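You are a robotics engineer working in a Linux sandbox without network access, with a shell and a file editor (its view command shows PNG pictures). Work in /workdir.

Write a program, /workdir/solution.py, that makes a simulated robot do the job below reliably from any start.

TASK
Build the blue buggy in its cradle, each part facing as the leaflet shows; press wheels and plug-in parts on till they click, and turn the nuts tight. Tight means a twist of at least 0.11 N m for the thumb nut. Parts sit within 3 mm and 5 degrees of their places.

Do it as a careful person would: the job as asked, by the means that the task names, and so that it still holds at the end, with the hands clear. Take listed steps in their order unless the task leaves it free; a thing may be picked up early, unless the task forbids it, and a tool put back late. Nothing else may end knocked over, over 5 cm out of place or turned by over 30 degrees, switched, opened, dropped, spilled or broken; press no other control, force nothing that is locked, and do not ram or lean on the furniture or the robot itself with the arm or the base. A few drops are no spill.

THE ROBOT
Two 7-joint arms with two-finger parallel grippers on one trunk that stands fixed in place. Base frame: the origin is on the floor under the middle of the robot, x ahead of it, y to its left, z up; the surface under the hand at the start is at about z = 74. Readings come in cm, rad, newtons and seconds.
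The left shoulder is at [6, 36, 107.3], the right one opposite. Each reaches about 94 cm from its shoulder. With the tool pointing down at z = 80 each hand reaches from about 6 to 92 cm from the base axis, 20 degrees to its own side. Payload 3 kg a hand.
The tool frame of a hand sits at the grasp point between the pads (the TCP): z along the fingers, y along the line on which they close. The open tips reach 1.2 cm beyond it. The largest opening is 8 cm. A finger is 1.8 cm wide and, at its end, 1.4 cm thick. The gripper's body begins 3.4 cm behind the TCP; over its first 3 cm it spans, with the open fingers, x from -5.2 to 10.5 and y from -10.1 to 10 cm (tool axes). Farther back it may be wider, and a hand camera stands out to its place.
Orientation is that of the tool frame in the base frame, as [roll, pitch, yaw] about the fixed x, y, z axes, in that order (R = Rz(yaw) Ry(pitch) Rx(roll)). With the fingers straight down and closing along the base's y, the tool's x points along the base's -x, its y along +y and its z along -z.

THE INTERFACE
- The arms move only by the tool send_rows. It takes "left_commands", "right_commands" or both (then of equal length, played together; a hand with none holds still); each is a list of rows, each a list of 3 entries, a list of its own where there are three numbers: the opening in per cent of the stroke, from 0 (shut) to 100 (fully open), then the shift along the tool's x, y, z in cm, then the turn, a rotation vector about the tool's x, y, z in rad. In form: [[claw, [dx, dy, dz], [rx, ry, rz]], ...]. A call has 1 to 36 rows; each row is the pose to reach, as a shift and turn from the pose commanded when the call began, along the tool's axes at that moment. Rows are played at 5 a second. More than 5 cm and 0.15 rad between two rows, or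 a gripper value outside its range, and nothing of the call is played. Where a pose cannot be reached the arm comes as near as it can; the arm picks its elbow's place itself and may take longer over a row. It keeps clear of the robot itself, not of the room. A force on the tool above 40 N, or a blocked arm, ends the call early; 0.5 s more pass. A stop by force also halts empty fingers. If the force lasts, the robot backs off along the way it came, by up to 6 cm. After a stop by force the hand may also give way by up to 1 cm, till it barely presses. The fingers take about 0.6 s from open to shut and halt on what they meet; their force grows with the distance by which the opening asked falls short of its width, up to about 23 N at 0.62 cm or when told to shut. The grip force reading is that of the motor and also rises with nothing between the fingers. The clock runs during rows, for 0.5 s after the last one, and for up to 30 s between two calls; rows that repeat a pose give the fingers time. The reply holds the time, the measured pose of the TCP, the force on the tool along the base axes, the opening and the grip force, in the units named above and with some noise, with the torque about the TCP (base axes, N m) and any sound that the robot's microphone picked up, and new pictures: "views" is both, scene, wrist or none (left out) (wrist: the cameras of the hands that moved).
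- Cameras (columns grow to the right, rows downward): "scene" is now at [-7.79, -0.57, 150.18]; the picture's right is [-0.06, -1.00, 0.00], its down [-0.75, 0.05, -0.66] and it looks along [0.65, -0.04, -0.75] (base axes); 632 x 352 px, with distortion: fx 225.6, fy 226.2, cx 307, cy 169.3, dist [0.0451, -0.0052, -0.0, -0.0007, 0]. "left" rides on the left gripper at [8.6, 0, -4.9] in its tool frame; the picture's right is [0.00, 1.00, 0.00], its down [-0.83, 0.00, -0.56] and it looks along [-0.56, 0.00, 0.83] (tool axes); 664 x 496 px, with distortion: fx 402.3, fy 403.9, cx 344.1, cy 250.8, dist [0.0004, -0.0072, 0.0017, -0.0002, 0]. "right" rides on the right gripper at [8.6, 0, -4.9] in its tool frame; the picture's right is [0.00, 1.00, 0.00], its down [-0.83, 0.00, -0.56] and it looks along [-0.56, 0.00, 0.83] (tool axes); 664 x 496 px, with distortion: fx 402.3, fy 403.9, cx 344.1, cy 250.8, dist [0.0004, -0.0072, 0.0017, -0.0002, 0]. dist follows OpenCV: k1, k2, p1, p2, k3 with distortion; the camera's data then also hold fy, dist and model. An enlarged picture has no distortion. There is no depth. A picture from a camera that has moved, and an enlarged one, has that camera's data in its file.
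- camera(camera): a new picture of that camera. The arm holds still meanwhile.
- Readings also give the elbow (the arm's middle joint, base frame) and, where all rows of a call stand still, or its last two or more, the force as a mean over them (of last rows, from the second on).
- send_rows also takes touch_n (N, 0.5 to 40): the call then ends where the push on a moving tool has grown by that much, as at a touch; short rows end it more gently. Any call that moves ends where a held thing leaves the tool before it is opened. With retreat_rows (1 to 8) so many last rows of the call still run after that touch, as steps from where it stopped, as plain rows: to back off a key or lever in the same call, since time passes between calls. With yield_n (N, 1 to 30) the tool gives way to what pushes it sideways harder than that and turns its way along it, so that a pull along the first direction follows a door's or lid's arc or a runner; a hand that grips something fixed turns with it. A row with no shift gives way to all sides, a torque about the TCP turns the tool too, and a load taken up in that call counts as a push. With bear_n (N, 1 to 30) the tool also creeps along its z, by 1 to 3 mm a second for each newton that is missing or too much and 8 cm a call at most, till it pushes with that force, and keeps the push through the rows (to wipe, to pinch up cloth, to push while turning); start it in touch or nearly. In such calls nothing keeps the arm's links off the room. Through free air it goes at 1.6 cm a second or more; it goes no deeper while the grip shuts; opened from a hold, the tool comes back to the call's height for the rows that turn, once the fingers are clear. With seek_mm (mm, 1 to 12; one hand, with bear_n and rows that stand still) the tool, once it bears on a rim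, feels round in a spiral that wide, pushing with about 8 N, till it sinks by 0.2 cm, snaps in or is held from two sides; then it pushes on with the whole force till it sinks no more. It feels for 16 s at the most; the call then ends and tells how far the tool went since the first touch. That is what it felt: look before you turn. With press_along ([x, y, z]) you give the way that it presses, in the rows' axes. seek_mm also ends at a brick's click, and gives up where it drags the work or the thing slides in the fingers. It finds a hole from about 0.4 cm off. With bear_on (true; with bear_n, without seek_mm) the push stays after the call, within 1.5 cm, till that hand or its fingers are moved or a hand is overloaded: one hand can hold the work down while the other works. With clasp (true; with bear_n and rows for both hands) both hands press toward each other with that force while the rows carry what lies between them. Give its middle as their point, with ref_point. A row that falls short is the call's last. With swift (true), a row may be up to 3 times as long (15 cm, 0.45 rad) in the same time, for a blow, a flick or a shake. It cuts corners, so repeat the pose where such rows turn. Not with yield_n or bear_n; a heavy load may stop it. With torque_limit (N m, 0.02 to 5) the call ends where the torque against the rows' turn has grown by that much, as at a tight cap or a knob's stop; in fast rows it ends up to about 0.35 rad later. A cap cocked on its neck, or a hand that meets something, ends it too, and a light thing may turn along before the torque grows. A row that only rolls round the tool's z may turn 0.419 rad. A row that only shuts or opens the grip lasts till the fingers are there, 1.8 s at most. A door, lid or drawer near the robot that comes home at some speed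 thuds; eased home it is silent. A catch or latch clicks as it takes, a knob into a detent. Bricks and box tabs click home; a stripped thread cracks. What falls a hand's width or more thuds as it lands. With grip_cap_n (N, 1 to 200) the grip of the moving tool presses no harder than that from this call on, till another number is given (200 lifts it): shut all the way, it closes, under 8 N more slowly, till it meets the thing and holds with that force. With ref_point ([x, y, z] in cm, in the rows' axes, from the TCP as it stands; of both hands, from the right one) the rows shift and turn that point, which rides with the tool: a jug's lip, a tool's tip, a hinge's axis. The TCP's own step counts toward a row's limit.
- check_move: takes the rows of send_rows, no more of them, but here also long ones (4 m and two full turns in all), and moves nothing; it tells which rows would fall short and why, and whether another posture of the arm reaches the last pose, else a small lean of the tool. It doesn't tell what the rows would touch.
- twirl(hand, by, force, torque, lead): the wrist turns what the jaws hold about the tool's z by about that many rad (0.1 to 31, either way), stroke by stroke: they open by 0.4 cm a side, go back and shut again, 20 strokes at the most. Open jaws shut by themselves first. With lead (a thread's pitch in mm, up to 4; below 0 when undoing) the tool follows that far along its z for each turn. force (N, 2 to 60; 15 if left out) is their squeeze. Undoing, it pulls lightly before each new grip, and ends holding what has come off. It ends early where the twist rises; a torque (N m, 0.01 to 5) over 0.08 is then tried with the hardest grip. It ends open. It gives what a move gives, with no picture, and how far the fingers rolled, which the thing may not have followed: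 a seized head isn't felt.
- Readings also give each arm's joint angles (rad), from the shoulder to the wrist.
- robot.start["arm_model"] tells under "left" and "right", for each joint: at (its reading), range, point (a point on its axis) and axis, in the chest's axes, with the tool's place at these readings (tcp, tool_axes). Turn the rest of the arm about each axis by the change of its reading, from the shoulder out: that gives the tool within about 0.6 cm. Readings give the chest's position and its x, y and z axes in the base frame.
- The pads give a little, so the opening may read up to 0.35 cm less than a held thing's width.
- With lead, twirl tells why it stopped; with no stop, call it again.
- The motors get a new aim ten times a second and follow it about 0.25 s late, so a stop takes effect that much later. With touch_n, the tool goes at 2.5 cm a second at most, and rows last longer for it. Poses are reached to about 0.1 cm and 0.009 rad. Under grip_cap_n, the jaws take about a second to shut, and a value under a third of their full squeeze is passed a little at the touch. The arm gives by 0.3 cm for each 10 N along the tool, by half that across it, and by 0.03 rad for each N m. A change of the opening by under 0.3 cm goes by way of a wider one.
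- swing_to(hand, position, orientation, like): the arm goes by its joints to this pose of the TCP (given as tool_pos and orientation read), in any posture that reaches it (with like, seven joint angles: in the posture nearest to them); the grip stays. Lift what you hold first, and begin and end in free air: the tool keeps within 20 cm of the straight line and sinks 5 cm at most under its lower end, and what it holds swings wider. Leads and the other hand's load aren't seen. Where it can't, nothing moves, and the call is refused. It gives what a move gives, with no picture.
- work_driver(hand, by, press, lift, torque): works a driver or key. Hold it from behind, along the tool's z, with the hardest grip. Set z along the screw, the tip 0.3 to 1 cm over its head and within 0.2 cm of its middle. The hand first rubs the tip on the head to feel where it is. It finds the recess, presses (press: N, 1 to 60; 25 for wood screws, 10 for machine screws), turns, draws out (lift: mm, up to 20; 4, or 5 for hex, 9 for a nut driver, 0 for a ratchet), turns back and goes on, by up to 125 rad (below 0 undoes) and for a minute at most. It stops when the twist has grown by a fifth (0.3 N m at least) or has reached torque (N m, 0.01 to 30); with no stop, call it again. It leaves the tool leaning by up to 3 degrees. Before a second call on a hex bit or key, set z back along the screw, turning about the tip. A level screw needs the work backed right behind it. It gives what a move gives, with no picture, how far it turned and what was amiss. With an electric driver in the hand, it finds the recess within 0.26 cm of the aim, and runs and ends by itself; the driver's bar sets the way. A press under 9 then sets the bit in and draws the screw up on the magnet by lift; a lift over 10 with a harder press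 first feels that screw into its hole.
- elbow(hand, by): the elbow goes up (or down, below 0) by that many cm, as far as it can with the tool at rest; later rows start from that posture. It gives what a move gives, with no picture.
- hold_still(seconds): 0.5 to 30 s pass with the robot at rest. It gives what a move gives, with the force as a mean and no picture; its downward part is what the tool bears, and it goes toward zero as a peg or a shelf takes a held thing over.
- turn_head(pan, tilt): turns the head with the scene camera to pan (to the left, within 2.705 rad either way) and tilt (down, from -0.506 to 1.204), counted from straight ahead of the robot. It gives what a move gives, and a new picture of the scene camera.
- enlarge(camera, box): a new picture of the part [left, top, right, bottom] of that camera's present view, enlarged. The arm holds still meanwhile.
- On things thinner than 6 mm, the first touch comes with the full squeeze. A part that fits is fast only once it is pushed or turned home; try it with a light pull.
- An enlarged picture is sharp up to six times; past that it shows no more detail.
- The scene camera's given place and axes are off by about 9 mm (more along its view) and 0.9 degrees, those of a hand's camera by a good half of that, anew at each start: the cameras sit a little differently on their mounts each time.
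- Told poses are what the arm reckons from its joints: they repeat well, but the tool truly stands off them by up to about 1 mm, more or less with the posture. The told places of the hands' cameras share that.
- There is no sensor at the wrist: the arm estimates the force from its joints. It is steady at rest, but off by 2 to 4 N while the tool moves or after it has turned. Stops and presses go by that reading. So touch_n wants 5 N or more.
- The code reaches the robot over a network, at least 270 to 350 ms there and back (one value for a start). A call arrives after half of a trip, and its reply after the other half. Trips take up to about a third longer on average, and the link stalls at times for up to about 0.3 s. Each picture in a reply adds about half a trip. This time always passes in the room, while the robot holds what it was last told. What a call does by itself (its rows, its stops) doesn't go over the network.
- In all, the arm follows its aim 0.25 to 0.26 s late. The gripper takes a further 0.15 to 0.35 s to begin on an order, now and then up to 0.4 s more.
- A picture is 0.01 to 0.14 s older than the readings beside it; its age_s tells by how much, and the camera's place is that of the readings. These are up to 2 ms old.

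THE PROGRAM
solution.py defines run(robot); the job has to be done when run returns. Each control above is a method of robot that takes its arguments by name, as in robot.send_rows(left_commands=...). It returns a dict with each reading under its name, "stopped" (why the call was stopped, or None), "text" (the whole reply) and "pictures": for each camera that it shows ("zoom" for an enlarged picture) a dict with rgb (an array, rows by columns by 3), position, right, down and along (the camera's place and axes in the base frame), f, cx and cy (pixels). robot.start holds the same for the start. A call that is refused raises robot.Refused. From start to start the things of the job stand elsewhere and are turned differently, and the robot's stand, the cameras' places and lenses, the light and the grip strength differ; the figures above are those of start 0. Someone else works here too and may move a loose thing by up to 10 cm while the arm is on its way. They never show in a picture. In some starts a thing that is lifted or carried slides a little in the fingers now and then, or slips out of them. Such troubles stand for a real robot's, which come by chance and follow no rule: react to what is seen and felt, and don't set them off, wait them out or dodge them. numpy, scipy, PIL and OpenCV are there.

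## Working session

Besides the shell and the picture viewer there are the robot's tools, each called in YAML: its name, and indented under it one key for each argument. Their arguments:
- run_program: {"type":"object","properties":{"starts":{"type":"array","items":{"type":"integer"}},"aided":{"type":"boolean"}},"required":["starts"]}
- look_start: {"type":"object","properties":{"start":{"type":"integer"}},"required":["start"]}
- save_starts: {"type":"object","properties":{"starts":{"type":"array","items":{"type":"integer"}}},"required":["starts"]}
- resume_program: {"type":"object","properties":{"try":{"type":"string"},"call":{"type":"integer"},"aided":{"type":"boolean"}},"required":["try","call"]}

Start 0 reads:
clock: 0.0
left_tool_pos: [44.08, 26.42, 107.8]
left_orientation: [-3.142, 0.0, 3.142]
left_force: [0.0, 0.0, 0.0]
left_wrist_torque: [0.0, 0.0, 0.0]
left_finger_gap: 8.0
left_grasp_force: 0.0
left_joint angles: [0.103, -0.487, 0.133, 2.538, 0.07, 1.087, 0.188]
left_elbow: [-1.6, 35.69, 139.09]
right_tool_pos: [53.02, -19.11, 102.02]
right_orientation: [-3.142, 0.0, -3.141]
right_force: [0.0, 0.0, 0.0]
right_wrist_torque: [0.0, 0.0, 0.0]
right_finger_gap: 8.0
right_grasp_force: 0.0
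right_joint angles: [0.255, -0.084, 0.089, 2.306, 0.01, 0.918, 0.337]
right_elbow: [11.2, -33.89, 139.5]
chest position: [0.03, 0.01, 107.31]
chest axes: [[1.0, 0.0004, 0.0], [-0.0004, 1.0, 0.0], [0.0, 0.0, 1.0]]
head pan, tilt: [-0.065, 0.855]
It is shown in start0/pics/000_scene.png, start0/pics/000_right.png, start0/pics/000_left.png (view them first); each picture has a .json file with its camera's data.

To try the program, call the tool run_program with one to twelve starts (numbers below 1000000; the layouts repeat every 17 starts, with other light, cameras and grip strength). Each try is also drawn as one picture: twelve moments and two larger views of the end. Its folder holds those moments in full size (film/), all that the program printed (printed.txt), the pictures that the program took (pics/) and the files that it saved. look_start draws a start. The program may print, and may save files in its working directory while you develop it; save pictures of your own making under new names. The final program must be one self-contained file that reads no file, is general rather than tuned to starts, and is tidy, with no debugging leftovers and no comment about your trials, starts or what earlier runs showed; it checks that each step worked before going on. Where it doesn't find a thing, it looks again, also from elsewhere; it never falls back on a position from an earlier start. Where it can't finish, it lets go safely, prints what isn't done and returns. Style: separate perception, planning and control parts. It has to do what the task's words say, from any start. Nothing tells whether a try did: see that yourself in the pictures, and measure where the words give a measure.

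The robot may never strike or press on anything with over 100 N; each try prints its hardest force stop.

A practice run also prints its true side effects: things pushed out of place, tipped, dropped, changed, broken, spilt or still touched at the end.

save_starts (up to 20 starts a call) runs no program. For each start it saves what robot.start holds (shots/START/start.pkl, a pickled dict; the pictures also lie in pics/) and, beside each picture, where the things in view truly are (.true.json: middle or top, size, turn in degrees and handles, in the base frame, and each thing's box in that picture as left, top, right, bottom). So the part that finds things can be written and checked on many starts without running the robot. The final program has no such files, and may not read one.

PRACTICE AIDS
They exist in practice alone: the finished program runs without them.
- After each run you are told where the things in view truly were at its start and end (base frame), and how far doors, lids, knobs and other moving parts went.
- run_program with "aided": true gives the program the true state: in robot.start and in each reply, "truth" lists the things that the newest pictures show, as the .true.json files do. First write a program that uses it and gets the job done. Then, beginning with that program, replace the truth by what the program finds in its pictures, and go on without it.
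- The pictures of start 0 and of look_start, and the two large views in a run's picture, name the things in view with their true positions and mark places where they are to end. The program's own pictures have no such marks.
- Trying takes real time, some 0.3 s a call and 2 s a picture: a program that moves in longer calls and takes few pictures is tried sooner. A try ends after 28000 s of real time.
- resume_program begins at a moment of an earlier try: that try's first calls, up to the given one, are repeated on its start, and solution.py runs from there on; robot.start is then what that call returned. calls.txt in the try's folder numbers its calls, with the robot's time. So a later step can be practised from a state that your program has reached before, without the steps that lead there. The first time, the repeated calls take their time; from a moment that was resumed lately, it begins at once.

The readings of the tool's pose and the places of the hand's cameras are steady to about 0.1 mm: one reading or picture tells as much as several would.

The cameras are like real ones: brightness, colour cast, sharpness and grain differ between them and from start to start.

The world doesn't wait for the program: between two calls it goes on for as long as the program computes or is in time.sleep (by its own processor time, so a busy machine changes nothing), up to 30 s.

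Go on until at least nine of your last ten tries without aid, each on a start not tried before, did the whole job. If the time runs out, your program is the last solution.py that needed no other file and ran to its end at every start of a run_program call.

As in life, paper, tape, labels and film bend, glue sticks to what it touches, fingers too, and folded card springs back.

```bash
cd /workdir && ls -laR . | head -60 && cat start0/pics/*.json && nproc && free -g && python3 -c "import numpy, scipy, cv2, PIL, sys; print(sys.version, numpy.__version__, scipy.__version__, cv2.__version__, PIL.__version__)"
```

```text
.:
total 16
drwxr-xr-x  4 agent agent 4096 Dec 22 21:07 .
drwxr-xr-x 22 root  root  4096 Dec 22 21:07 ..
drwxr-xr-x  2 agent agent 4096 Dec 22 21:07 pics
drwxr-xr-x  3 agent agent 4096 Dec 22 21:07 start0

./pics:
total 8
drwxr-xr-x 2 agent agent 4096 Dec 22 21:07 .
drwxr-xr-x 4 agent agent 4096 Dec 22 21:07 ..

./start0:
total 12
drwxr-xr-x 3 agent agent 4096 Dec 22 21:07 .
drwxr-xr-x 4 agent agent 4096 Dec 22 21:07 ..
drwxr-xr-x 2 agent agent 4096 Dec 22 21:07 pics

./start0/pics:
total 1104
drwxr-xr-x 2 agent agent   4096 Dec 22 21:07 .
drwxr-xr-x 3 agent agent   4096 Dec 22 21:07 ..
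-rw-r--r-- 1 agent agent    272 Jan  1  1970 000_left.json
-rw-r--r-- 1 agent agent 440966 Jan  1  1970 000_left.png
-rw-r--r-- 1 agent agent    272 Jan  1  1970 000_right.json
-rw-r--r-- 1 agent agent 354791 Jan  1  1970 000_right.png
-rw-r--r-- 1 agent agent    273 Jan  1  1970 000_scene.json
-rw-r--r-- 1 agent agent 311015 Jan  1  1970 000_scene.png
{"position": [35.47, 26.48, 112.66], "right": [-0.0007, 1.0, -0.0003], "down": [0.8262, 0.0007, 0.5633], "along": [0.5633, 0.0002, -0.8262], "f": 402.3, "cx": 344.1, "cy": 250.8, "fy": 403.9, "dist": [0.0004, -0.0072, 0.0017, -0.0002, 0], "model": "radial", "age_s": 0.05}{"position": [44.4, -19.11, 106.95], "right": [-0.0009, 1.0, 0.0005], "down": [0.8262, 0.0005, 0.5635], "along": [0.5635, 0.0009, -0.8262], "f": 402.3, "cx": 344.1, "cy": 250.8, "fy": 403.9, "dist": [0.0004, -0.0072, 0.0017, -0.0002, 0], "model": "radial", "age_s": 0.043}{"position": [-7.79, -0.57, 150.18], "right": [-0.0644, -0.9979, 0.0], "down": [-0.7529, 0.0486, -0.6563], "along": [0.6549, -0.0423, -0.7545], "f": 225.6, "cx": 307.0, "cy": 169.3, "fy": 226.2, "dist": [0.0451, -0.0052, -0.0, -0.0007, 0], "model": "radial", "age_s": 0.03}2
               total        used        free      shared  buff/cache   available
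Mem:               3           0           3           0           0           3
Swap:              0           0           0
3.13.15 (main, Aug  5 2026, 12:25:43) [GCC 15.3.0] 2.3.5 1.16.1 4.12.0 12.3.0
```

View /workdir/start0/pics/000_scene.png

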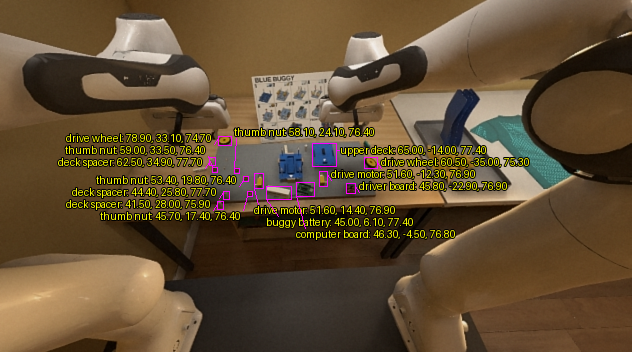

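View /workdir/start0/pics/000_right.png

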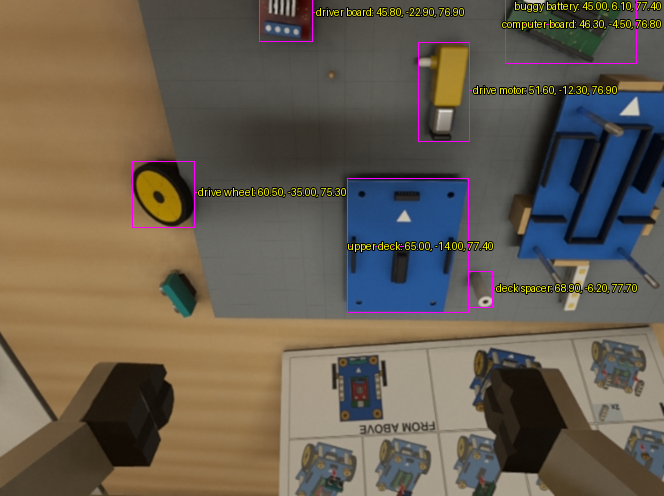

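View /workdir/start0/pics/000_left.png

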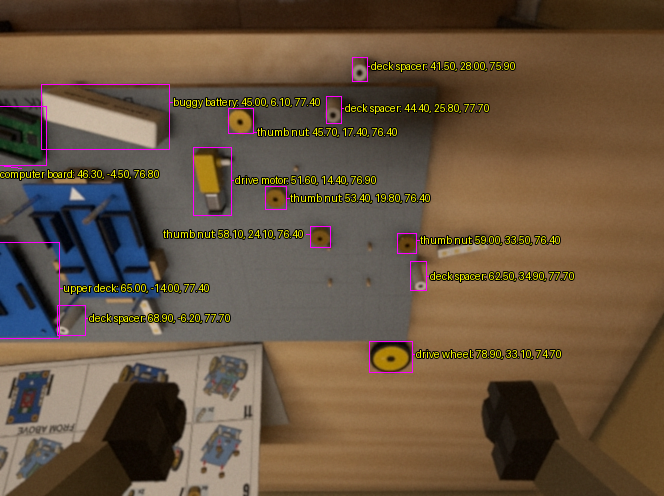

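save_starts:
  starts: [0,1,2,3,4,5,6,7,8,9,10,11,12,13,14,15,16]

```text
shots/0: start.pkl, pics/000_scene.true.json, pics/000_right.true.json, pics/000_left.true.json
shots/1: start.pkl, pics/000_scene.true.json, pics/000_right.true.json, pics/000_left.true.json
shots/2: start.pkl, pics/000_scene.true.json, pics/000_right.true.json, pics/000_left.true.json
shots/3: start.pkl, pics/000_scene.true.json, pics/000_right.true.json, pics/000_left.true.json
shots/4: start.pkl, pics/000_scene.true.json, pics/000_right.true.json, pics/000_left.true.json
shots/5: start.pkl, pics/000_scene.true.json, pics/000_right.true.json, pics/000_left.true.json
shots/6: start.pkl, pics/000_scene.true.json, pics/000_right.true.json, pics/000_left.true.json
shots/7: start.pkl, pics/000_scene.true.json, pics/000_right.true.json, pics/000_left.true.json
shots/8: start.pkl, pics/000_scene.true.json, pics/000_right.true.json, pics/000_left.true.json
shots/9: start.pkl, pics/000_scene.true.json, pics/000_right.true.json, pics/000_left.true.json
shots/10: start.pkl, pics/000_scene.true.json, pics/000_right.true.json, pics/000_left.true.json
shots/11: start.pkl, pics/000_scene.true.json, pics/000_right.true.json, pics/000_left.true.json
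shots/12: start.pkl, pics/000_scene.true.json, pics/000_right.true.json, pics/000_left.true.json
shots/13: start.pkl, pics/000_scene.true.json, pics/000_right.true.json, pics/000_left.true.json
shots/14: start.pkl, pics/000_scene.true.json, pics/000_right.true.json, pics/000_left.true.json
shots/15: start.pkl, pics/000_scene.true.json, pics/000_right.true.json, pics/000_left.true.json
shots/16: start.pkl, pics/000_scene.true.json, pics/000_right.true.json, pics/000_left.true.json
```

```bash
cd /workdir && ls -la shots/0 shots/0/pics && cat shots/0/pics/000_scene.true.json && python3 -c "
import pickle
d=pickle.load(open('shots/0/start.pkl','rb'))
for k,v in d.items():
    if k=='pictures':
        for c,p in v.items():
            print(c,{a:(b if a!='rgb' else (b.shape,b.dtype)) for a,b in p.items()})
    else: print(k,':',v)
"
```

```text
shots/0:
total 2600
drwxr-xr-x  3 agent agent    4096 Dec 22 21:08 .
drwxr-xr-x 19 agent agent    4096 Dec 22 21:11 ..
drwxr-xr-x  2 agent agent    4096 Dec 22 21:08 pics
-rw-r--r--  1 agent agent 2648504 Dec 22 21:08 start.pkl

shots/0/pics:
total 1124
drwxr-xr-x 2 agent agent   4096 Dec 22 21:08 .
drwxr-xr-x 3 agent agent   4096 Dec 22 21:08 ..
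-rw-r--r-- 1 agent agent    272 Jan  1  1970 000_left.json
-rw-r--r-- 1 agent agent 441990 Jan  1  1970 000_left.png
-rw-r--r-- 1 agent agent   2523 Jan  1  1970 000_left.true.json
-rw-r--r-- 1 agent agent    272 Jan  1  1970 000_right.json
-rw-r--r-- 1 agent agent 368121 Jan  1  1970 000_right.png
-rw-r--r-- 1 agent agent   2355 Jan  1  1970 000_right.true.json
-rw-r--r-- 1 agent agent    273 Jan  1  1970 000_scene.json
-rw-r--r-- 1 agent agent 303932 Jan  1  1970 000_scene.png
-rw-r--r-- 1 agent agent   2592 Jan  1  1970 000_scene.true.json
{"time_s": 0.0, "things": [{"name": "drive motor", "centre": [51.6, 14.4, 76.9], "size": [2.2, 6.4, 3.1], "yaw": 5.0, "tilt": 90, "foot_top_z": [75.8, 78.0], "box": [254, 173, 263, 188]}, {"name": "drive motor", "centre": [51.6, -12.3, 76.9], "size": [2.2, 6.4, 3.1], "yaw": 175.0, "tilt": 90, "foot_top_z": [75.8, 78.0], "box": [319, 171, 327, 186]}, {"name": "buggy battery", "centre": [45.0, 6.1, 77.4], "size": [2.4, 9.2, 3.3], "yaw": 163.0, "tilt": 0, "foot_top_z": [75.8, 79.1], "box": [266, 186, 291, 199]}, {"name": "deck spacer", "centre": [62.5, 34.9, 77.7], "size": [1.2, 1.2, 3.8], "yaw": 143.0, "tilt": 0, "foot_top_z": [75.8, 79.6], "box": [209, 157, 215, 165]}, {"name": "deck spacer", "centre": [68.9, -6.2, 77.7], "size": [1.2, 1.2, 3.8], "yaw": 107.0, "tilt": 0, "foot_top_z": [75.8, 79.6]}, {"name": "deck spacer", "centre": [41.5, 28.0, 75.9], "size": [1.2, 1.2, 3.8], "yaw": 170.0, "tilt": 0, "foot_top_z": [74.0, 77.8], "box": [217, 201, 223, 209]}, {"name": "deck spacer", "centre": [44.4, 25.8, 77.7], "size": [1.2, 1.2, 3.8], "yaw": -173.0, "tilt": 0, "foot_top_z": [75.8, 79.6], "box": [223, 191, 229, 199]}, {"name": "upper deck", "centre": [65.0, -14.0, 77.4], "size": [9.6, 14.0, 3.2], "yaw": -90.0, "tilt": 0, "foot_top_z":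 [75.8, 79.0], "box": [312, 143, 336, 166]}, {"name": "drive wheel", "centre": [78.9, 33.1, 74.7], "size": [5.8, 5.7, 1.4], "yaw": 90.0, "tilt": 0, "foot_top_z": [74.0, 75.4], "box": [218, 136, 231, 145]}, {"name": "drive wheel", "centre": [60.5, -35.0, 75.3], "size": [5.8, 5.7, 1.4], "yaw": -146.0, "tilt": 21, "foot_top_z": [73.2, 77.5], "box": [364, 157, 377, 168]}, {"name": "thumb nut", "centre": [53.4, 19.8, 76.4], "size": [2.0, 2.0, 1.2], "yaw": 65.0, "tilt": 0, "foot_top_z": [75.8, 77.0], "box": [243, 176, 248, 181]}, {"name": "thumb nut", "centre": [59.0, 33.5, 76.4], "size": [2.0, 2.0, 1.2], "yaw": 174.0, "tilt": 0, "foot_top_z": [75.8, 77.0], "box": [212, 167, 217, 172]}, {"name": "thumb nut", "centre": [58.1, 24.1, 76.4], "size": [2.0, 2.0, 1.2], "yaw": -110.0, "tilt": 0, "foot_top_z": [75.8, 77.0], "box": [234, 168, 239, 173]}, {"name": "thumb nut", "centre": [45.7, 17.4, 76.4], "size": [2.0, 2.0, 1.2], "yaw": -11.0, "tilt": 0, "foot_top_z": [75.8, 77.0], "box": [247, 191, 252, 196]}, {"name": "computer board", "centre": [46.3, -4.5, 76.8], "size": [4.2, 6.6, 2.1], "yaw": 160.0, "tilt": 0, "foot_top_z": [75.8, 77.9], "box": [296, 182, 314, 196]}, {"name": "driver board", "centre": [45.8, -22.9, 76.9], "size": [3.4, 4.4, 2.3], "yaw": 83.0, "tilt": 0, "foot_top_z": [75.8, 78.1], "box": [346, 183, 355, 193]}]}stopped : None
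text : clock: 0.0
left_tool_pos: [44.08, 26.42, 107.8]
left_orientation: [-3.142, 0.0, 3.142]
left_force: [0.0, 0.0, 0.0]
left_wrist_torque: [0.0, 0.0, 0.0]
left_finger_gap: 8.0
left_grasp_force: 0.0
left_joint angles: [0.103, -0.487, 0.133, 2.538, 0.07, 1.087, 0.188]
left_elbow: [-1.6, 35.69, 139.09]
right_tool_pos: [53.02, -19.11, 102.02]
right_orientation: [-3.142, 0.0, -3.141]
right_force: [0.0, 0.0, 0.0]
right_wrist_torque: [0.0, 0.0, 0.0]
right_finger_gap: 8.0
right_grasp_force: 0.0
right_joint angles: [0.255, -0.084, 0.089, 2.306, 0.01, 0.918, 0.337]
right_elbow: [11.2, -33.89, 139.5]
chest position: [0.03, 0.01, 107.31]
chest axes: [[1.0, 0.0004, 0.0], [-0.0004, 1.0, 0.0], [0.0, 0.0, 1.0]]
head pan, tilt: [-0.065, 0.855]
clock : 0.0
left_tool_pos : [44.08, 26.42, 107.8]
left_orientation : [-3.142, 0.0, 3.142]
left_force : [0.0, 0.0, 0.0]
left_wrist_torque : [0.0, 0.0, 0.0]
left_finger_gap : 8.0
left_grasp_force : 0.0
left_joint angles : [0.103, -0.487, 0.133, 2.538, 0.07, 1.087, 0.188]
left_elbow : [-1.6, 35.69, 139.09]
right_tool_pos : [53.02, -19.11, 102.02]
right_orientation : [-3.142, 0.0, -3.141]
right_force : [0.0, 0.0, 0.0]
right_wrist_torque : [0.0, 0.0, 0.0]
right_finger_gap : 8.0
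right_grasp_force : 0.0
right_joint angles : [0.255, -0.084, 0.089, 2.306, 0.01, 0.918, 0.337]
right_elbow : [11.2, -33.89, 139.5]
chest position : [0.03, 0.01, 107.31]
chest axes : [[1.0, 0.0004, 0.0], [-0.0004, 1.0, 0.0], [0.0, 0.0, 1.0]]
head pan, tilt : [-0.065, 0.855]
scene {'position': array([ -7.79,  -0.57, 150.18]), 'right': array([-0.0644, -0.9979,  0.    ]), 'down': array([-0.7529,  0.0486, -0.6563]), 'along': array([ 0.6549, -0.0423, -0.7545]), 'f': 225.6, 'cx': 307.0, 'cy': 169.3, 'fy': 226.2, 'dist': array([ 0.0451, -0.0052, -0.    , -0.0007,  0.    ]), 'model': 'radial', 'age_s': 0.03, 'rgb': ((352, 632, 3), dtype('uint8'))}
right {'position': array([ 44.4 , -19.11, 106.95]), 'right': array([-9.e-04,  1.e+00,  5.e-04]), 'down': array([8.262e-01, 5.000e-04, 5.635e-01]), 'along': array([ 0.5635,  0.0009, -0.8262]), 'f': 402.3, 'cx': 344.1, 'cy': 250.8, 'fy': 403.9, 'dist': array([ 0.0004, -0.0072,  0.0017, -0.0002,  0.    ]), 'model': 'radial', 'age_s': 0.043, 'rgb': ((496, 664, 3), dtype('uint8'))}
left {'position': array([ 35.47,  26.48, 112.66]), 'right': array([-7.e-04,  1.e+00, -3.e-04]), 'down': array([8.262e-01, 7.000e-04, 5.633e-01]), 'along': array([ 5.633e-01,  2.000e-04, -8.262e-01]), 'f': 402.3, 'cx': 344.1, 'cy': 250.8, 'fy': 403.9, 'dist': array([ 0.0004, -0.0072,  0.0017, -0.0002,  0.    ]), 'model': 'radial', 'age_s': 0.05, 'rgb': ((496, 664, 3), dtype('uint8'))}
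arm_model : {'left': {'at': [0.10332, -0.48642, 0.13247, 2.53823, 0.06999, 1.08682, 0.18815], 'range': [[-2.86234, 2.86234], [-1.72788, 1.72788], [-2.86234, 2.86234], [0.10472, 3.03687], [-2.86234, 2.86234], [-0.57596, 3.12414], [-3.64774, 2.07694]], 'point': [[6.0, 36.0, 0.0], [6.0, 36.0, 0.0], [-8.69, 37.52, 27.93], [-1.62, 35.69, 31.76], [35.43, 28.06, 21.19], [35.43, 28.06, 21.19], [44.08, 26.41, 10.49]], 'axis': [[0.0, 0.0, -1.0], [0.1031, 0.9947, 0.0], [0.465, -0.0482, -0.884], [0.2183, 0.9739, 0.0617], [-0.8697, 0.1655, 0.465], [0.1868, 0.9824, -0.0002], [-0.0003, 0.0003, 1.0]], 'slides': [False, False, False, False, False, False, False], 'tcp': [44.08, 26.41, 0.49], 'tool_axes': [[-1.0, -0.0003, -0.0003], [-0.0003, 1.0, -0.0003], [0.0003, -0.0003, -1.0]]}, 'right': {'at': [0.25517, -0.08308, 0.08866, 2.30558, 0.0096, 0.91804, 0.3372], 'range': [[-2.86234, 2.86234], [-1.72788, 1.72788], [-2.86234, 2.86234], [0.10472, 3.03687], [-2.86234, 2.86234], [-0.57596, 3.12414], [-3.64774, 2.07694]], 'point': [[6.0, -36.0, 0.0], [6.0, -36.0, 0.0], [3.46, -36.66, 31.49], [11.2, -33.89, 32.17], [44.7, -22.04, 15.43], [44.7, -22.04, 15.43], [53.01, -19.12, 4.73]], 'axis': [[0.0, 0.0, 1.0], [-0.2523, 0.9676, 0.0], [-0.0803, -0.0209, 0.9966], [-0.3367, 0.9416, -0.0073], [0.7499, 0.2634, -0.6069], [-0.3312, 0.9436, 0.0003], [0.0005, 0.0005, -1.0]], 'slides': [False, False, False, False, False, False, False], 'tcp': [53.01, -19.12, -5.27], 'tool_axes': [[-1.0, -0.0004, -0.0005], [-0.0004, 1.0, 0.0005], [0.0005, 0.0005, -1.0]]}}
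```

```bash
cd /workdir && mkdir -p dev && cat > dev/mont.py <<'E'
import cv2, numpy as np, sys
def mont(files, cols, out, scale=1.0, crop=None, label=True):
    ims=[]
    for f in files:
        im=cv2.imread(f) if isinstance(f,str) else f
        if crop: im=im[crop[1]:crop[3],crop[0]:crop[2]]
        if scale!=1: im=cv2.resize(im,None,fx=scale,fy=scale,interpolation=cv2.INTER_CUBIC if scale>1 else cv2.INTER_AREA)
        im=im.copy()
        if label and isinstance(f,str): cv2.putText(im,f[-28:],(3,12),0,0.4,(0,255,255),1)
        ims.append(im)
    h=max(i.shape[0] for i in ims); w=max(i.shape[1] for i in ims)
    rows=(len(ims)+cols-1)//cols
    M=np.zeros((rows*h,cols*w,3),np.uint8)
    for k,i in enumerate(ims):
        r,c=divmod(k,cols); M[r*h:r*h+i.shape[0],c*w:c*w+i.shape[1]]=i
    cv2.imwrite(out,M)
if __name__=='__main__':
    mont(sys.argv[4:],int(sys.argv[2]),sys.argv[1],float(sys.argv[3]))
E
python3 - <<'E'
import sys; sys.path.insert(0,'dev')
from mont import mont
mont([f'shots/{i}/pics/000_scene.png' for i in range(9)],3,'dev/m1.png',2.2,(180,60,440,230))
mont([f'shots/{i}/pics/000_scene.png' for i in range(9,17)],3,'dev/m2.png',2.2,(180,60,440,230))
import json,pickle
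for i in range(17):
    d=pickle.load(open(f'shots/{i}/start.pkl','rb'))
    print('==',i,d['left_tool_pos'],d['right_tool_pos'],d['chest position'],d['head pan, tilt'])
    seen={}
    for c in ('scene','left','right'):
        for t in json.load(open(f'shots/{i}/pics/000_{c}.true.json'))['things']:
            seen[(t['name'],tuple(t['centre']))]=t
    by={}
    for (n,c),t in seen.items():
        by.setdefault(n,[]).append(f"({c[0]:.0f},{c[1]:.0f},{c[2]:.1f}"+(f" y{t['yaw']:.0f}" if n not in('thumb nut','deck spacer','drive wheel') else '')+(f" t{t['tilt']}" if t['tilt'] else '')+')')
    print('; '.join(n.split()[-1 if n not in('computer board','driver board') else 0]+' '+''.join(v) for n,v in by.items()))
E
```

```text
== 0 [44.08, 26.42, 107.8] [53.02, -19.11, 102.02] [0.03, 0.01, 107.31] [-0.065, 0.855]
motor (52,14,76.9 y5 t90)(52,-12,76.9 y175 t90); battery (45,6,77.4 y163); spacer (62,35,77.7)(69,-6,77.7)(42,28,75.9)(44,26,77.7); deck (65,-14,77.4 y-90); wheel (79,33,74.7)(60,-35,75.3 t21); nut (53,20,76.4)(59,34,76.4)(58,24,76.4)(46,17,76.4); computer (46,-4,76.8 y160); driver (46,-23,76.9 y83)
== 1 [43.54, 37.7, 111.04] [61.08, -15.59, 105.68] [0.01, -0.0, 107.3] [-0.016, 0.984]
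motor (37,19,76.9 y5 t90)(37,-7,76.9 y175 t90); battery (30,30,77.4 y-105); spacer (54,17,77.7)(41,14,77.7)(63,39,75.9)(58,30,77.7); deck (50,-9,77.4 y-90); wheel (51,24,76.5)(35,-21,76.5); nut (59,44,74.6)(58,17,76.4)(39,28,76.4)(54,39,76.4); computer (25,-13,76.1 y20 t90); driver (36,-32,75.1 y159)
== 2 [47.71, 36.68, 110.59] [47.98, -7.33, 105.09] [0.01, 0.01, 107.29] [0.143, 0.935]
motor (37,19,76.9 y5 t90)(37,-7,76.9 y175 t90); battery (65,35,75.6 y116); spacer (52,34,77.7)(38,23,77.7)(53,13,77.7)(39,26,77.7); deck (50,-9,77.4 y-90); wheel (31,13,76.5)(31,1,76.5); nut (32,26,76.4)(36,42,74.6)(56,44,74.6)(25,30,74.6 t180); computer (50,-20,76.8 y16); driver (55,-30,75.6 y-174 t19)
== 3 [41.45, 30.41, 107.29] [53.51, -13.6, 106.93] [0.0, -0.01, 107.31] [-0.192, 0.981]
motor (37,9,76.9 y5 t90)(37,-17,76.9 y175 t90); battery (56,16,77.4 y-141); spacer (27,18,75.9)(62,21,75.9)(55,32,75.9)(58,-10,77.7); deck (38,-37,77.4 y-178); wheel (40,31,75.6 t27)(49,-16,76.5); nut (48,16,76.4)(32,32,74.6)(48,21,76.4)(66,25,74.6); computer (44,-24,76.8 y-82); driver (62,-34,75.1 y-174)
== 4 [42.45, 32.22, 110.59] [54.38, -13.89, 102.72] [-0.01, 0.0, 107.3] [0.108, 0.96]
motor (37,14,76.9 y5 t90)(37,-12,76.9 y175 t90); battery (66,33,75.6 y99); spacer (44,19,77.7)(57,9,77.7)(52,1,77.7)(39,38,75.9); deck (50,-14,77.4 y-90); wheel (52,41,74.7)(28,-28,76.5); nut (29,34,76.4)(51,33,76.4)(28,30,76.4)(61,40,74.6); computer (48,-34,76.5 y29 t26); driver (32,-6,76.9 y70)
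== 5 [35.62, 42.19, 111.05] [40.73, 5.41, 110.19] [0.01, -0.02, 107.29] [0.047, 0.986]
motor (37,19,76.9 y5 t90)(37,-7,76.9 y175 t90); battery (47,18,77.4 y25); spacer (32,6,77.7)(49,26,77.7)(50,39,77.7)(57,14,77.7); deck (51,-7,77.4 y94); wheel (33,42,75.3 t21)(29,-24,76.5); nut (29,30,76.4)(41,34,76.4)(47,47,74.6)(26,12,74.6); computer (43,-23,76.8 y10); driver (56,8,76.9 y130)
== 6 [46.18, 47.5, 104.57] [48.48, 0.78, 106.61] [0.01, 0.01, 107.3] [0.119, 0.906]
motor (42,19,76.9 y5 t90)(42,-7,76.9 y175 t90); battery (55,18,77.4 y-90); spacer (60,8,77.7)(32,6,75.9)(47,42,75.9)(34,30,77.7); deck (55,-9,77.4 y-90); wheel (54,42,75.4 t24)(40,-15,76.5); nut (51,25,76.4)(70,31,74.6)(34,36,76.4)(33,24,76.4); computer (56,-30,76.0 y44 t22); driver (34,-11,76.9 y-11)
== 7 [48.08, 47.95, 111.53] [60.16, 1.71, 108.91] [0.0, 0.0, 107.28] [0.169, 0.883]
motor (42,19,76.9 y5 t90)(42,-7,76.9 y175 t90); battery (36,42,77.0 y16 t17); spacer (45,15,77.7)(37,10,77.7)(40,33,77.7)(52,34,77.7); deck (57,-6,77.4 y89); wheel (60,39,76.5)(63,-21,76.5); nut (48,42,74.6)(62,4,76.4)(66,45,74.6)(34,23,76.4); computer (60,-30,76.1 y83 t77); driver (50,-35,75.1 y77 t180)
== 8 [48.13, 29.42, 105.95] [62.13, -19.92, 107.31] [0.02, 0.0, 107.29] [-0.075, 0.929]
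motor (42,9,76.9 y5 t90)(42,-17,76.9 y175 t90); battery (37,-12,77.4 y93); spacer (32,29,75.9)(50,28,77.7)(69,24,75.9)(57,12,77.7); deck (55,-19,77.4 y-90); wheel (39,32,75.3 t21)(35,-2,76.5); nut (52,33,74.6)(62,-1,76.4)(32,7,74.9 t90)(32,15,74.9 t90); computer (41,-24,76.8 y125); driver (42,-42,75.1 y45)
== 9 [38.08, 41.17, 111.16] [48.42, 3.51, 112.19] [-0.0, -0.01, 107.28] [0.182, 0.867]
motor (52,24,76.9 y5 t90)(52,-2,76.9 y175 t90); battery (60,37,77.4 y-50); spacer (49,16,77.7)(62,47,74.6 t90)(50,28,77.7)(65,29,77.7); deck (65,-9,77.4 y-26); wheel (57,48,74.7)(45,-13,76.5); nut (80,36,74.6)(49,33,76.4)(66,44,76.4)(69,8,76.4); computer (58,-28,75.0 y152); driver (44,2,76.9 y-27)
== 10 [34.62, 38.39, 104.74] [48.49, 1.36, 101.7] [0.0, -0.01, 107.3] [0.225, 0.92]
motor (47,24,76.9 y5 t90)(47,-2,76.9 y175 t90); battery (58,49,75.2 y114 t90); spacer (36,19,75.9)(36,31,74.6 t90)(46,37,77.7)(56,32,77.7); deck (65,-11,77.4 y177); wheel (61,25,76.5)(37,4,75.5 t26); nut (66,16,76.4)(49,42,76.4)(64,49,74.6)(40,39,76.4); computer (66,6,76.8 y103); driver (59,-26,75.1 y-49)
== 11 [47.1, 21.58, 104.9] [50.24, -18.45, 107.28] [-0.01, -0.01, 107.3] [0.049, 0.974]
motor (37,14,76.9 y5 t90)(37,-12,76.9 y175 t90); battery (57,32,77.4 y38); spacer (63,39,75.9)(58,-4,77.7)(57,12,77.7)(54,19,77.7); deck (50,-14,77.4 y-90); wheel (30,4,76.5)(27,-17,75.6 t28); nut (29,25,76.4)(48,29,76.4)(64,33,74.6)(55,40,74.6); computer (36,-37,75.0 y7); driver (32,-4,76.9 y179)
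== 12 [55.14, 31.68, 112.06] [56.38, -20.19, 106.9] [0.0, -0.0, 107.31] [-0.161, 0.897]
motor (47,9,76.9 y5 t90)(47,-17,76.9 y175 t90); battery (70,35,75.6 y-165); spacer (39,23,77.7)(36,8,75.9)(39,14,77.7)(65,-9,77.7); deck (60,-19,77.4 y-90); wheel (46,34,74.7)(66,-40,75.4 t22); nut (52,28,76.4)(59,34,74.6)(40,-2,76.4)(66,-6,76.4); computer (41,-39,76.3 y-42 t23); driver (60,-29,76.9 y-70)
== 13 [49.8, 14.4, 111.98] [56.06, -32.26, 101.7] [-0.01, -0.02, 107.3] [-0.113, 0.96]
motor (37,4,76.9 y5 t90)(37,-22,76.9 y175 t90); battery (36,28,76.8 y1 t15); spacer (54,23,77.7)(40,10,77.7)(39,16,77.7)(54,-14,77.7); deck (42,-34,77.4 y149); wheel (60,24,76.5)(28,-36,76.5); nut (46,28,74.6)(26,19,74.6)(26,6,74.6)(26,-6,74.6); computer (42,-47,75.0 y-90); driver (60,-37,76.9 y-128)
== 14 [40.98, 36.79, 109.32] [59.15, -13.57, 111.28] [0.01, 0.02, 107.3] [0.04, 0.976]
motor (37,19,76.9 y5 t90)(37,-7,76.9 y175 t90); battery (30,6,77.4 y1); spacer (45,14,77.7)(53,-2,77.7)(50,29,77.7)(27,34,75.9); deck (50,-9,77.4 y-90); wheel (50,43,74.7)(27,-22,75.6 t27); nut (54,11,76.4)(33,14,76.4)(34,30,76.4)(35,40,76.4); computer (59,-24,76.8 y-135); driver (42,-31,75.3 y168 t36)
== 15 [57.92, 38.86, 102.52] [58.65, -11.99, 109.88] [0.02, -0.01, 107.31] [-0.037, 0.937]
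motor (42,14,76.9 y5 t90)(42,-12,76.9 y175 t90); battery (48,34,77.4 y98); spacer (31,13,75.9)(54,39,75.9)(62,19,77.7)(32,9,75.9); deck (56,-14,77.4 y-90); wheel (46,22,76.5)(34,-32,76.5); nut (63,11,76.4)(71,35,74.6)(48,13,76.4)(41,9,76.4); computer (63,-30,76.8 y70); driver (47,-26,76.9 y149)
== 16 [35.53, 42.46, 106.76] [40.93, -3.33, 109.37] [0.02, 0.0, 107.29] [0.218, 0.935]
motor (42,19,76.9 y5 t90)(42,-7,76.9 y175 t90); battery (34,6,77.4 y-49); spacer (34,29,77.7)(46,34,77.7)(31,37,74.6 t90)(32,20,75.9); deck (55,-9,77.4 y-90); wheel (37,44,74.7)(32,-16,75.5 t25); nut (69,36,74.6)(56,16,76.4)(70,41,74.6)(62,44,74.6); computer (52,-29,75.9 y-83 t32); driver (59,9,76.9 y-177)
```

View /workdir/dev/m1.png

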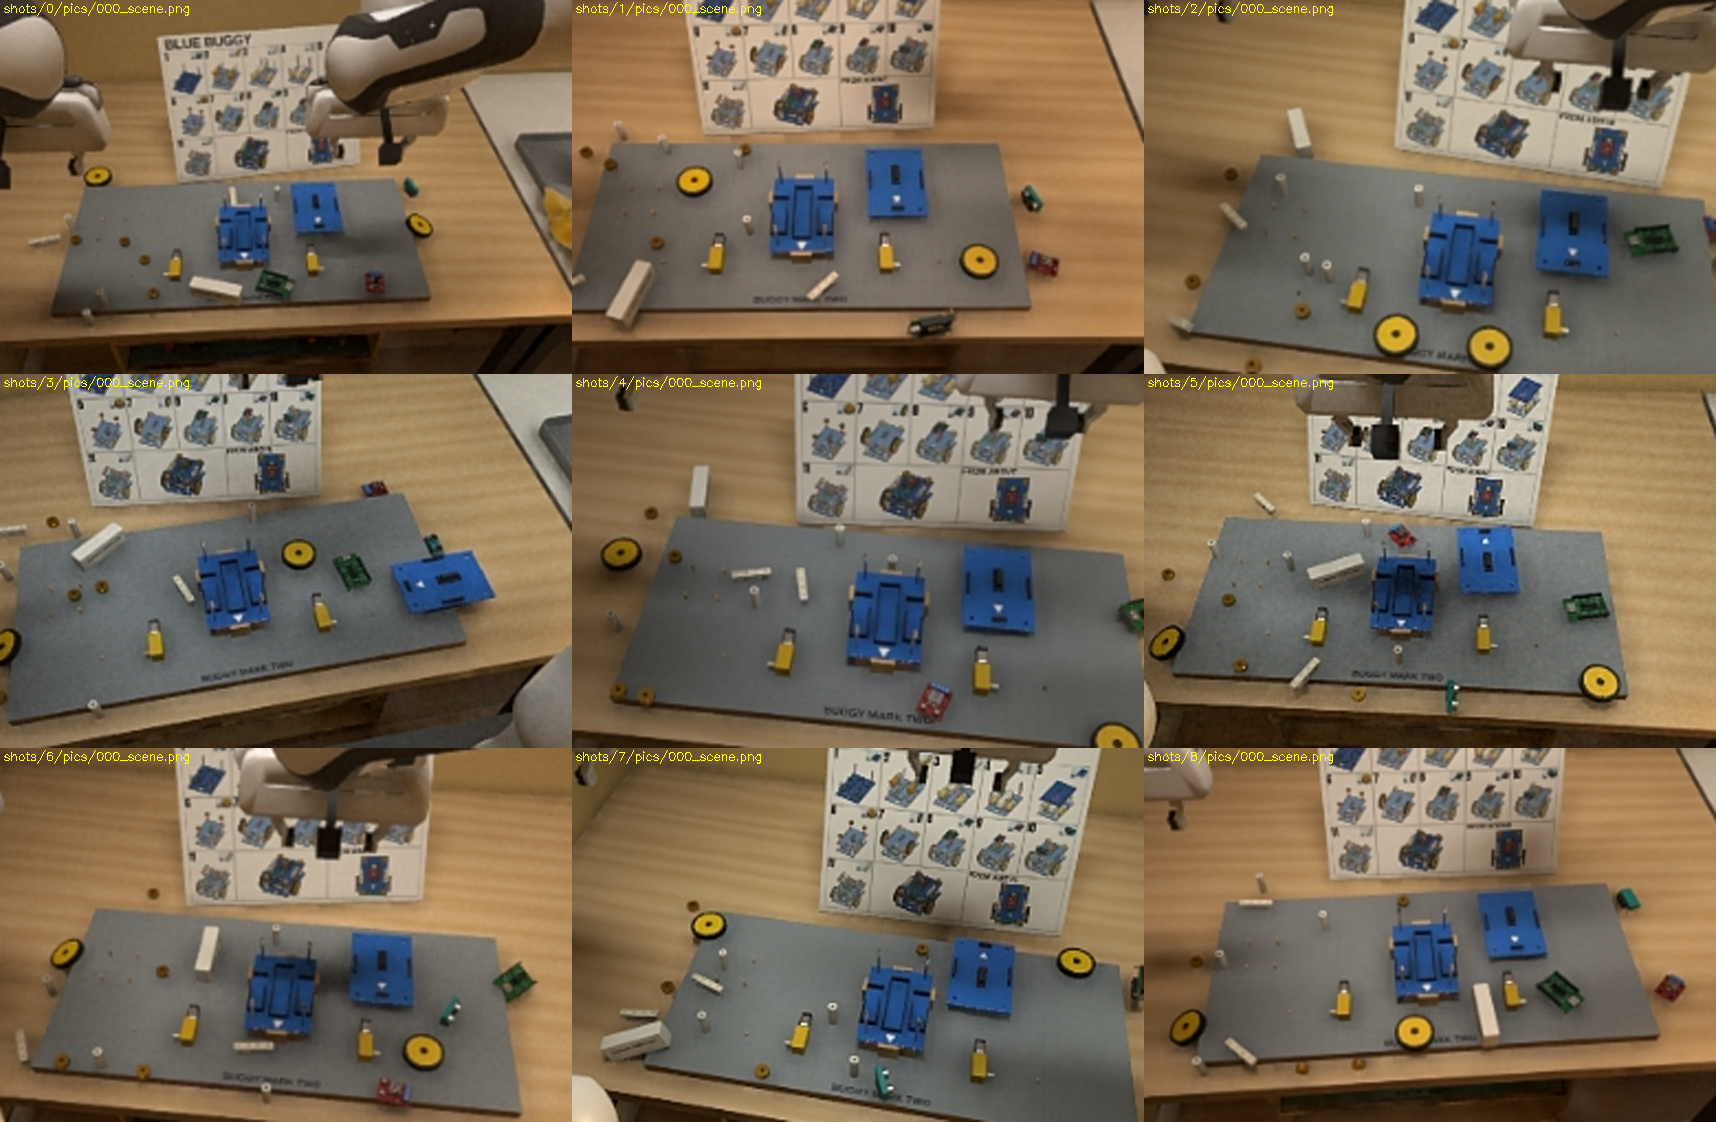

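View /workdir/dev/m2.png

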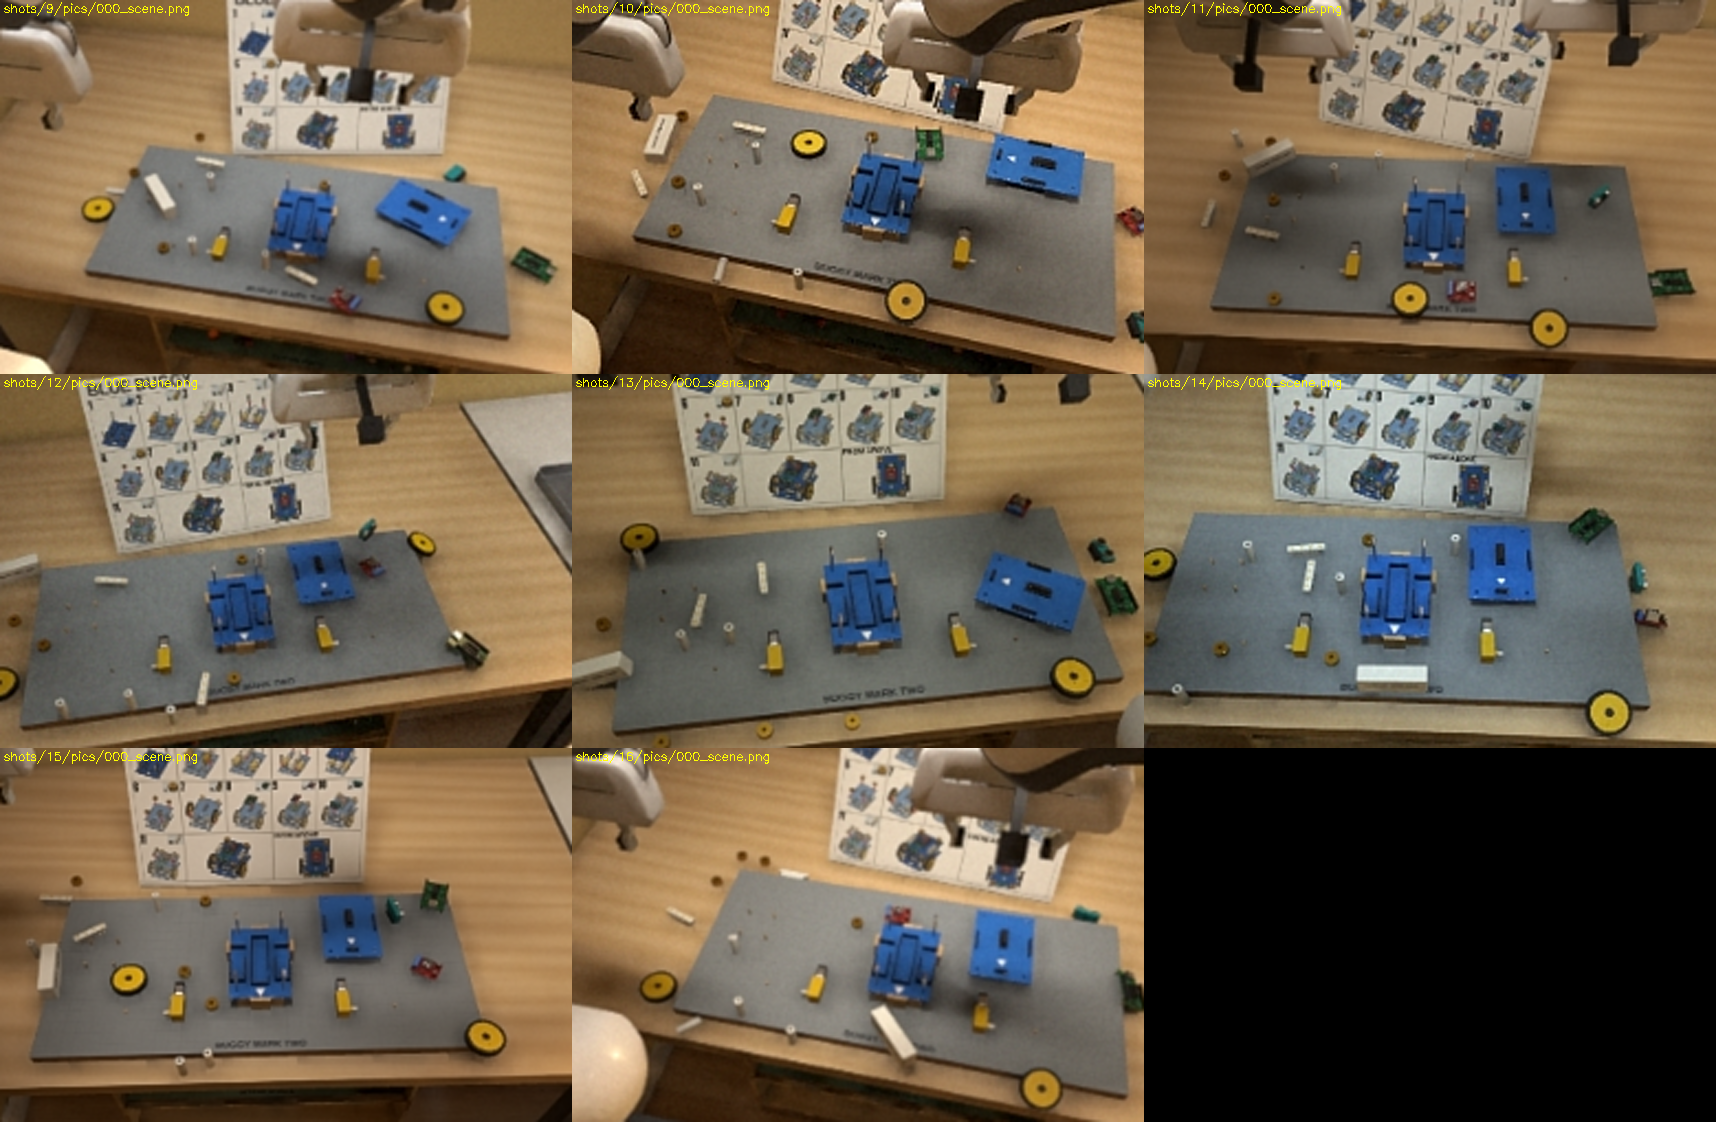

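```bash
cd /workdir && cat > solution.py <<'E'
import numpy as np, os, sys, time
from scipy.spatial.transform import Rotation as Rot

def run(robot):
    s = robot.start
    print(os.getcwd())
    print(s.get('truth'))
    def R_of(rpy): return Rot.from_euler('xyz', rpy).as_matrix()
    r = robot.swing_to(hand='right', position=[45,-35,108], orientation=[np.pi,0,np.pi])
    print(r['text'])
    print([k for k in r])
    r = robot.enlarge(camera='scene', box=[245,65,350,150])
    print(r['text'])
    print({k:v for k,v in r['pictures']['zoom'].items() if k!='rgb'}, r['pictures']['zoom']['rgb'].shape)
    R = Rot.from_euler('y', -0.6).as_matrix() @ R_of([np.pi,0,np.pi])
    r = robot.swing_to(hand='right', position=[56,0,105], orientation=list(Rot.from_matrix(R).as_euler('xyz')))
    print(r['text'])
    r = robot.camera(camera='right')
    print(r['text'])
    for j in range(3):
        for i in range(3):
            r = robot.enlarge(camera='right', box=[70+i*170,40+j*130,70+i*170+200,40+j*130+150])
E
```

```text
(no output)
```

run_program:
  starts: [0]
  aided: true

```text
start 0: the program ran to its end; ended at 10 s after 13 calls; force stops 0; side effects: none; picture: runs/002_start0/film.png
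truly, at the start (base frame, cm): drive motor middle [51.6, 14.4, 76.9], turned 5.0 degrees; drive motor middle [51.6, -12.3, 76.9], turned 175.0 degrees; buggy battery middle [45.0, 6.1, 77.4], turned 163.0 degrees; deck spacer middle [62.5, 34.9, 77.7], turned 143.0 degrees; deck spacer middle [68.9, -6.2, 77.7], turned 107.0 degrees; deck spacer middle [41.5, 28.0, 75.9], turned 170.0 degrees; deck spacer middle [44.4, 25.8, 77.7], turned -173.0 degrees; upper deck middle [65.0, -14.0, 77.4], turned -90.0 degrees; drive wheel middle [78.9, 33.1, 74.7], turned 90.0 degrees; drive wheel middle [60.5, -35.0, 75.3], turned -146.0 degrees; thumb nut middle [53.4, 19.8, 76.4], turned 65.0 degrees; thumb nut middle [59.0, 33.5, 76.4], turned 174.0 degrees; thumb nut middle [58.1, 24.1, 76.4], turned -110.0 degrees; thumb nut middle [45.7, 17.4, 76.4], turned -11.0 degrees; computer board middle [46.3, -4.5, 76.8], turned 160.0 degrees; driver board middle [45.8, -22.9, 76.9], turned 83.0 degrees
truly, at the end (base frame, cm): drive motor middle [51.6, 14.4, 76.9], turned 5.0 degrees; drive motor middle [51.6, -12.3, 76.9], turned 175.0 degrees; buggy battery middle [45.0, 6.1, 77.4], turned 163.0 degrees; deck spacer middle [62.5, 34.9, 77.7], turned 143.0 degrees; deck spacer middle [68.9, -6.2, 77.7], turned 107.0 degrees; deck spacer middle [41.5, 28.0, 75.9], turned 170.0 degrees; deck spacer middle [44.4, 25.8, 77.7], turned -173.0 degrees; upper deck middle [65.0, -14.0, 77.4], turned -90.0 degrees; drive wheel middle [78.9, 33.1, 74.7], turned 90.0 degrees; drive wheel middle [60.5, -35.0, 75.3], turned -146.0 degrees; thumb nut middle [53.4, 19.8, 76.4], turned 65.0 degrees; thumb nut middle [59.0, 33.5, 76.4], turned 174.0 degrees; thumb nut middle [58.1, 24.1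, 76.4], turned -110.0 degrees; thumb nut middle [45.7, 17.4, 76.4], turned -11.0 degrees; computer board middle [46.3, -4.5, 76.8], turned 160.0 degrees; driver board middle [45.8, -22.9, 76.9], turned 83.0 degrees
foot_top_z': [75.8, 77.0]}, {'name': 'computer board', 'centre': [46.3, -4.5, 76.8], 'size': [4.2, 6.6, 2.1], 'yaw': 160.0, 'tilt': 0, 'foot_top_z': [75.8, 77.9]}, {'name': 'driver board', 'centre': [45.8, -22.9, 76.9], 'size': [3.4, 4.4, 2.3], 'yaw': 83.0, 'tilt': 0, 'foot_top_z': [75.8, 78.1]}]
clock: 1.6
left_tool_pos: [44.1, 26.36, 107.78]
left_orientation: [-3.142, 0.0, 3.142]
left_force: [-0.7, 0.4, -0.9]
left_wrist_torque: [0.06, 0.01, 0.07]
left_finger_gap: 8.0
left_grasp_force: 0.1
left_joint angles: [0.103, -0.485, 0.133, 2.538, 0.07, 1.087, 0.188]
left_elbow: [-1.6, 35.69, 139.09]
right_tool_pos: [44.99, -35.03, 108.0]
right_orientation: [3.138, 0.003, 3.141]
right_force: [-0.4, 0.7, -0.3]
right_wrist_torque: [-0.06, -0.11, 0.0]
right_finger_gap: 8.0
right_grasp_force: 0.1
right_joint angles: [-0.058, -0.496, 0.075, 2.543, 0.044, 1.091, -0.012]
right_elbow: [-1.68, -34.92, 138.98]
chest position: [0.03, 0.01, 107.31]
chest axes: [[1.0, -0.0002, 0.0], [0.0002, 1.0, 0.0], [0.0, 0.0, 1.0]]
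head pan, tilt: [-0.065, 0.855]
['stopped', 'text', 'clock', 'left_tool_pos', 'left_orientation', 'left_force', 'left_wrist_torque', 'left_finger_gap', 'left_grasp_force', 'left_joint angles', 'left_elbow', 'right_tool_pos', 'right_orientation', 'right_force', 'right_wrist_torque', 'right_finger_gap', 'right_grasp_force', 'right_joint angles', 'right_elbow', 'chest position', 'chest axes', 'head pan, tilt', 'truth', 'pictures']
4.18 times; it has an f, cx and cy of its own
{'position': array([ -7.79,  -0.56, 150.18]), 'right': array([-0.0649, -0.9979,  0.    ]), 'down': array([-0.7529,  0.0489, -0.6563]), 'along': array([ 0.6549, -0.0426, -0.7545]), 'f': 944.0, 'cx': 355.2, 'cy': 431.2, 'age_s': 0.046} (351, 632, 3)
clock: 4.8
left_tool_pos: [44.09, 26.4, 107.78]
left_orientation: [-3.142, 0.0, 3.142]
left_force: [0.0, 0.0, 0.9]
left_wrist_torque: [-0.12, 0.08, -0.13]
left_finger_gap: 8.0
left_grasp_force: 0.0
left_joint angles: [0.103, -0.487, 0.133, 2.538, 0.07, 1.087, 0.188]
left_elbow: [-1.6, 35.69, 139.09]
right_tool_pos: [56.02, 0.0, 105.0]
right_orientation: [-3.14, 0.598, 3.136]
right_force: [0.7, -0.2, -0.4]
right_wrist_torque: [0.0, -0.02, -0.03]
right_finger_gap: 8.0
right_grasp_force: 0.0
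right_joint angles: [0.932, 0.072, -0.279, 2.183, -0.731, 0.517, 1.241]
right_elbow: [13.9, -29.21, 138.31]
chest position: [0.04, 0.0, 107.31]
chest axes: [[1.0, 0.0001, -0.0001], [-0.0001, 1.0, 0.0001], [0.0001, -0.0001, 1.0]]
head pan, tilt: [-0.065, 0.855]
taken
```

```bash
cd /workdir && ls -R runs/002_start0 && head -c 600 runs/002_start0/printed.txt && cat runs/002_start0/calls.txt
```

```text
runs/002_start0:
calls.txt
film
film.png
pics
printed.txt
solution.py

runs/002_start0/film:
00_0s.png
01_0s.png
02_0s.png
03_5s.png
04_5s.png
05_5s.png
06_5s.png
07_5s.png
08_5s.png
09_10s.png
10_10s.png
11_10s.png

runs/002_start0/pics:
000_left.json
000_left.png
000_right.json
000_right.png
000_scene.json
000_scene.png
002_zoom.json
002_zoom.png
004_right.json
004_right.png
006_zoom.json
006_zoom.png
007_zoom.json
007_zoom.png
008_zoom.json
008_zoom.png
009_zoom.json
009_zoom.png
010_zoom.json
010_zoom.png
011_zoom.json
011_zoom.png
012_zoom.json
012_zoom.png
013_zoom.json
013_zoom.png
014_zoom.json
014_zoom.png
/workdir/runs/002_start0
[{'name': 'drive motor', 'centre': [51.6, 14.4, 76.9], 'size': [2.2, 6.4, 3.1], 'yaw': 5.0, 'tilt': 90, 'foot_top_z': [75.8, 78.0]}, {'name': 'drive motor', 'centre': [51.6, -12.3, 76.9], 'size': [2.2, 6.4, 3.1], 'yaw': 175.0, 'tilt': 90, 'foot_top_z': [75.8, 78.0]}, {'name': 'buggy battery', 'centre': [45.0, 6.1, 77.4], 'size': [2.4, 9.2, 3.3], 'yaw': 163.0, 'tilt': 0, 'foot_top_z': [75.8, 79.1]}, {'name': 'deck spacer', 'centre': [62.5, 34.9, 77.7], 'size': [1.2, 1.2, 3.8], 'yaw': 143.0, 'tilt': 0, 'foot_top_z': [75.8, 79.6]}, {'name': 'deck spacer', 'centre': [68.9,1 1.6 s swing_to
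2 1.9 s enlarge
3 4.8 s swing_to
4 5.1 s camera
5 5.6 s enlarge
6 6.1 s enlarge
7 6.6 s enlarge
8 7.1 s enlarge
9 7.6 s enlarge
10 8.1 s enlarge
11 8.6 s enlarge
12 9.1 s enlarge
13 9.5 s enlarge
```

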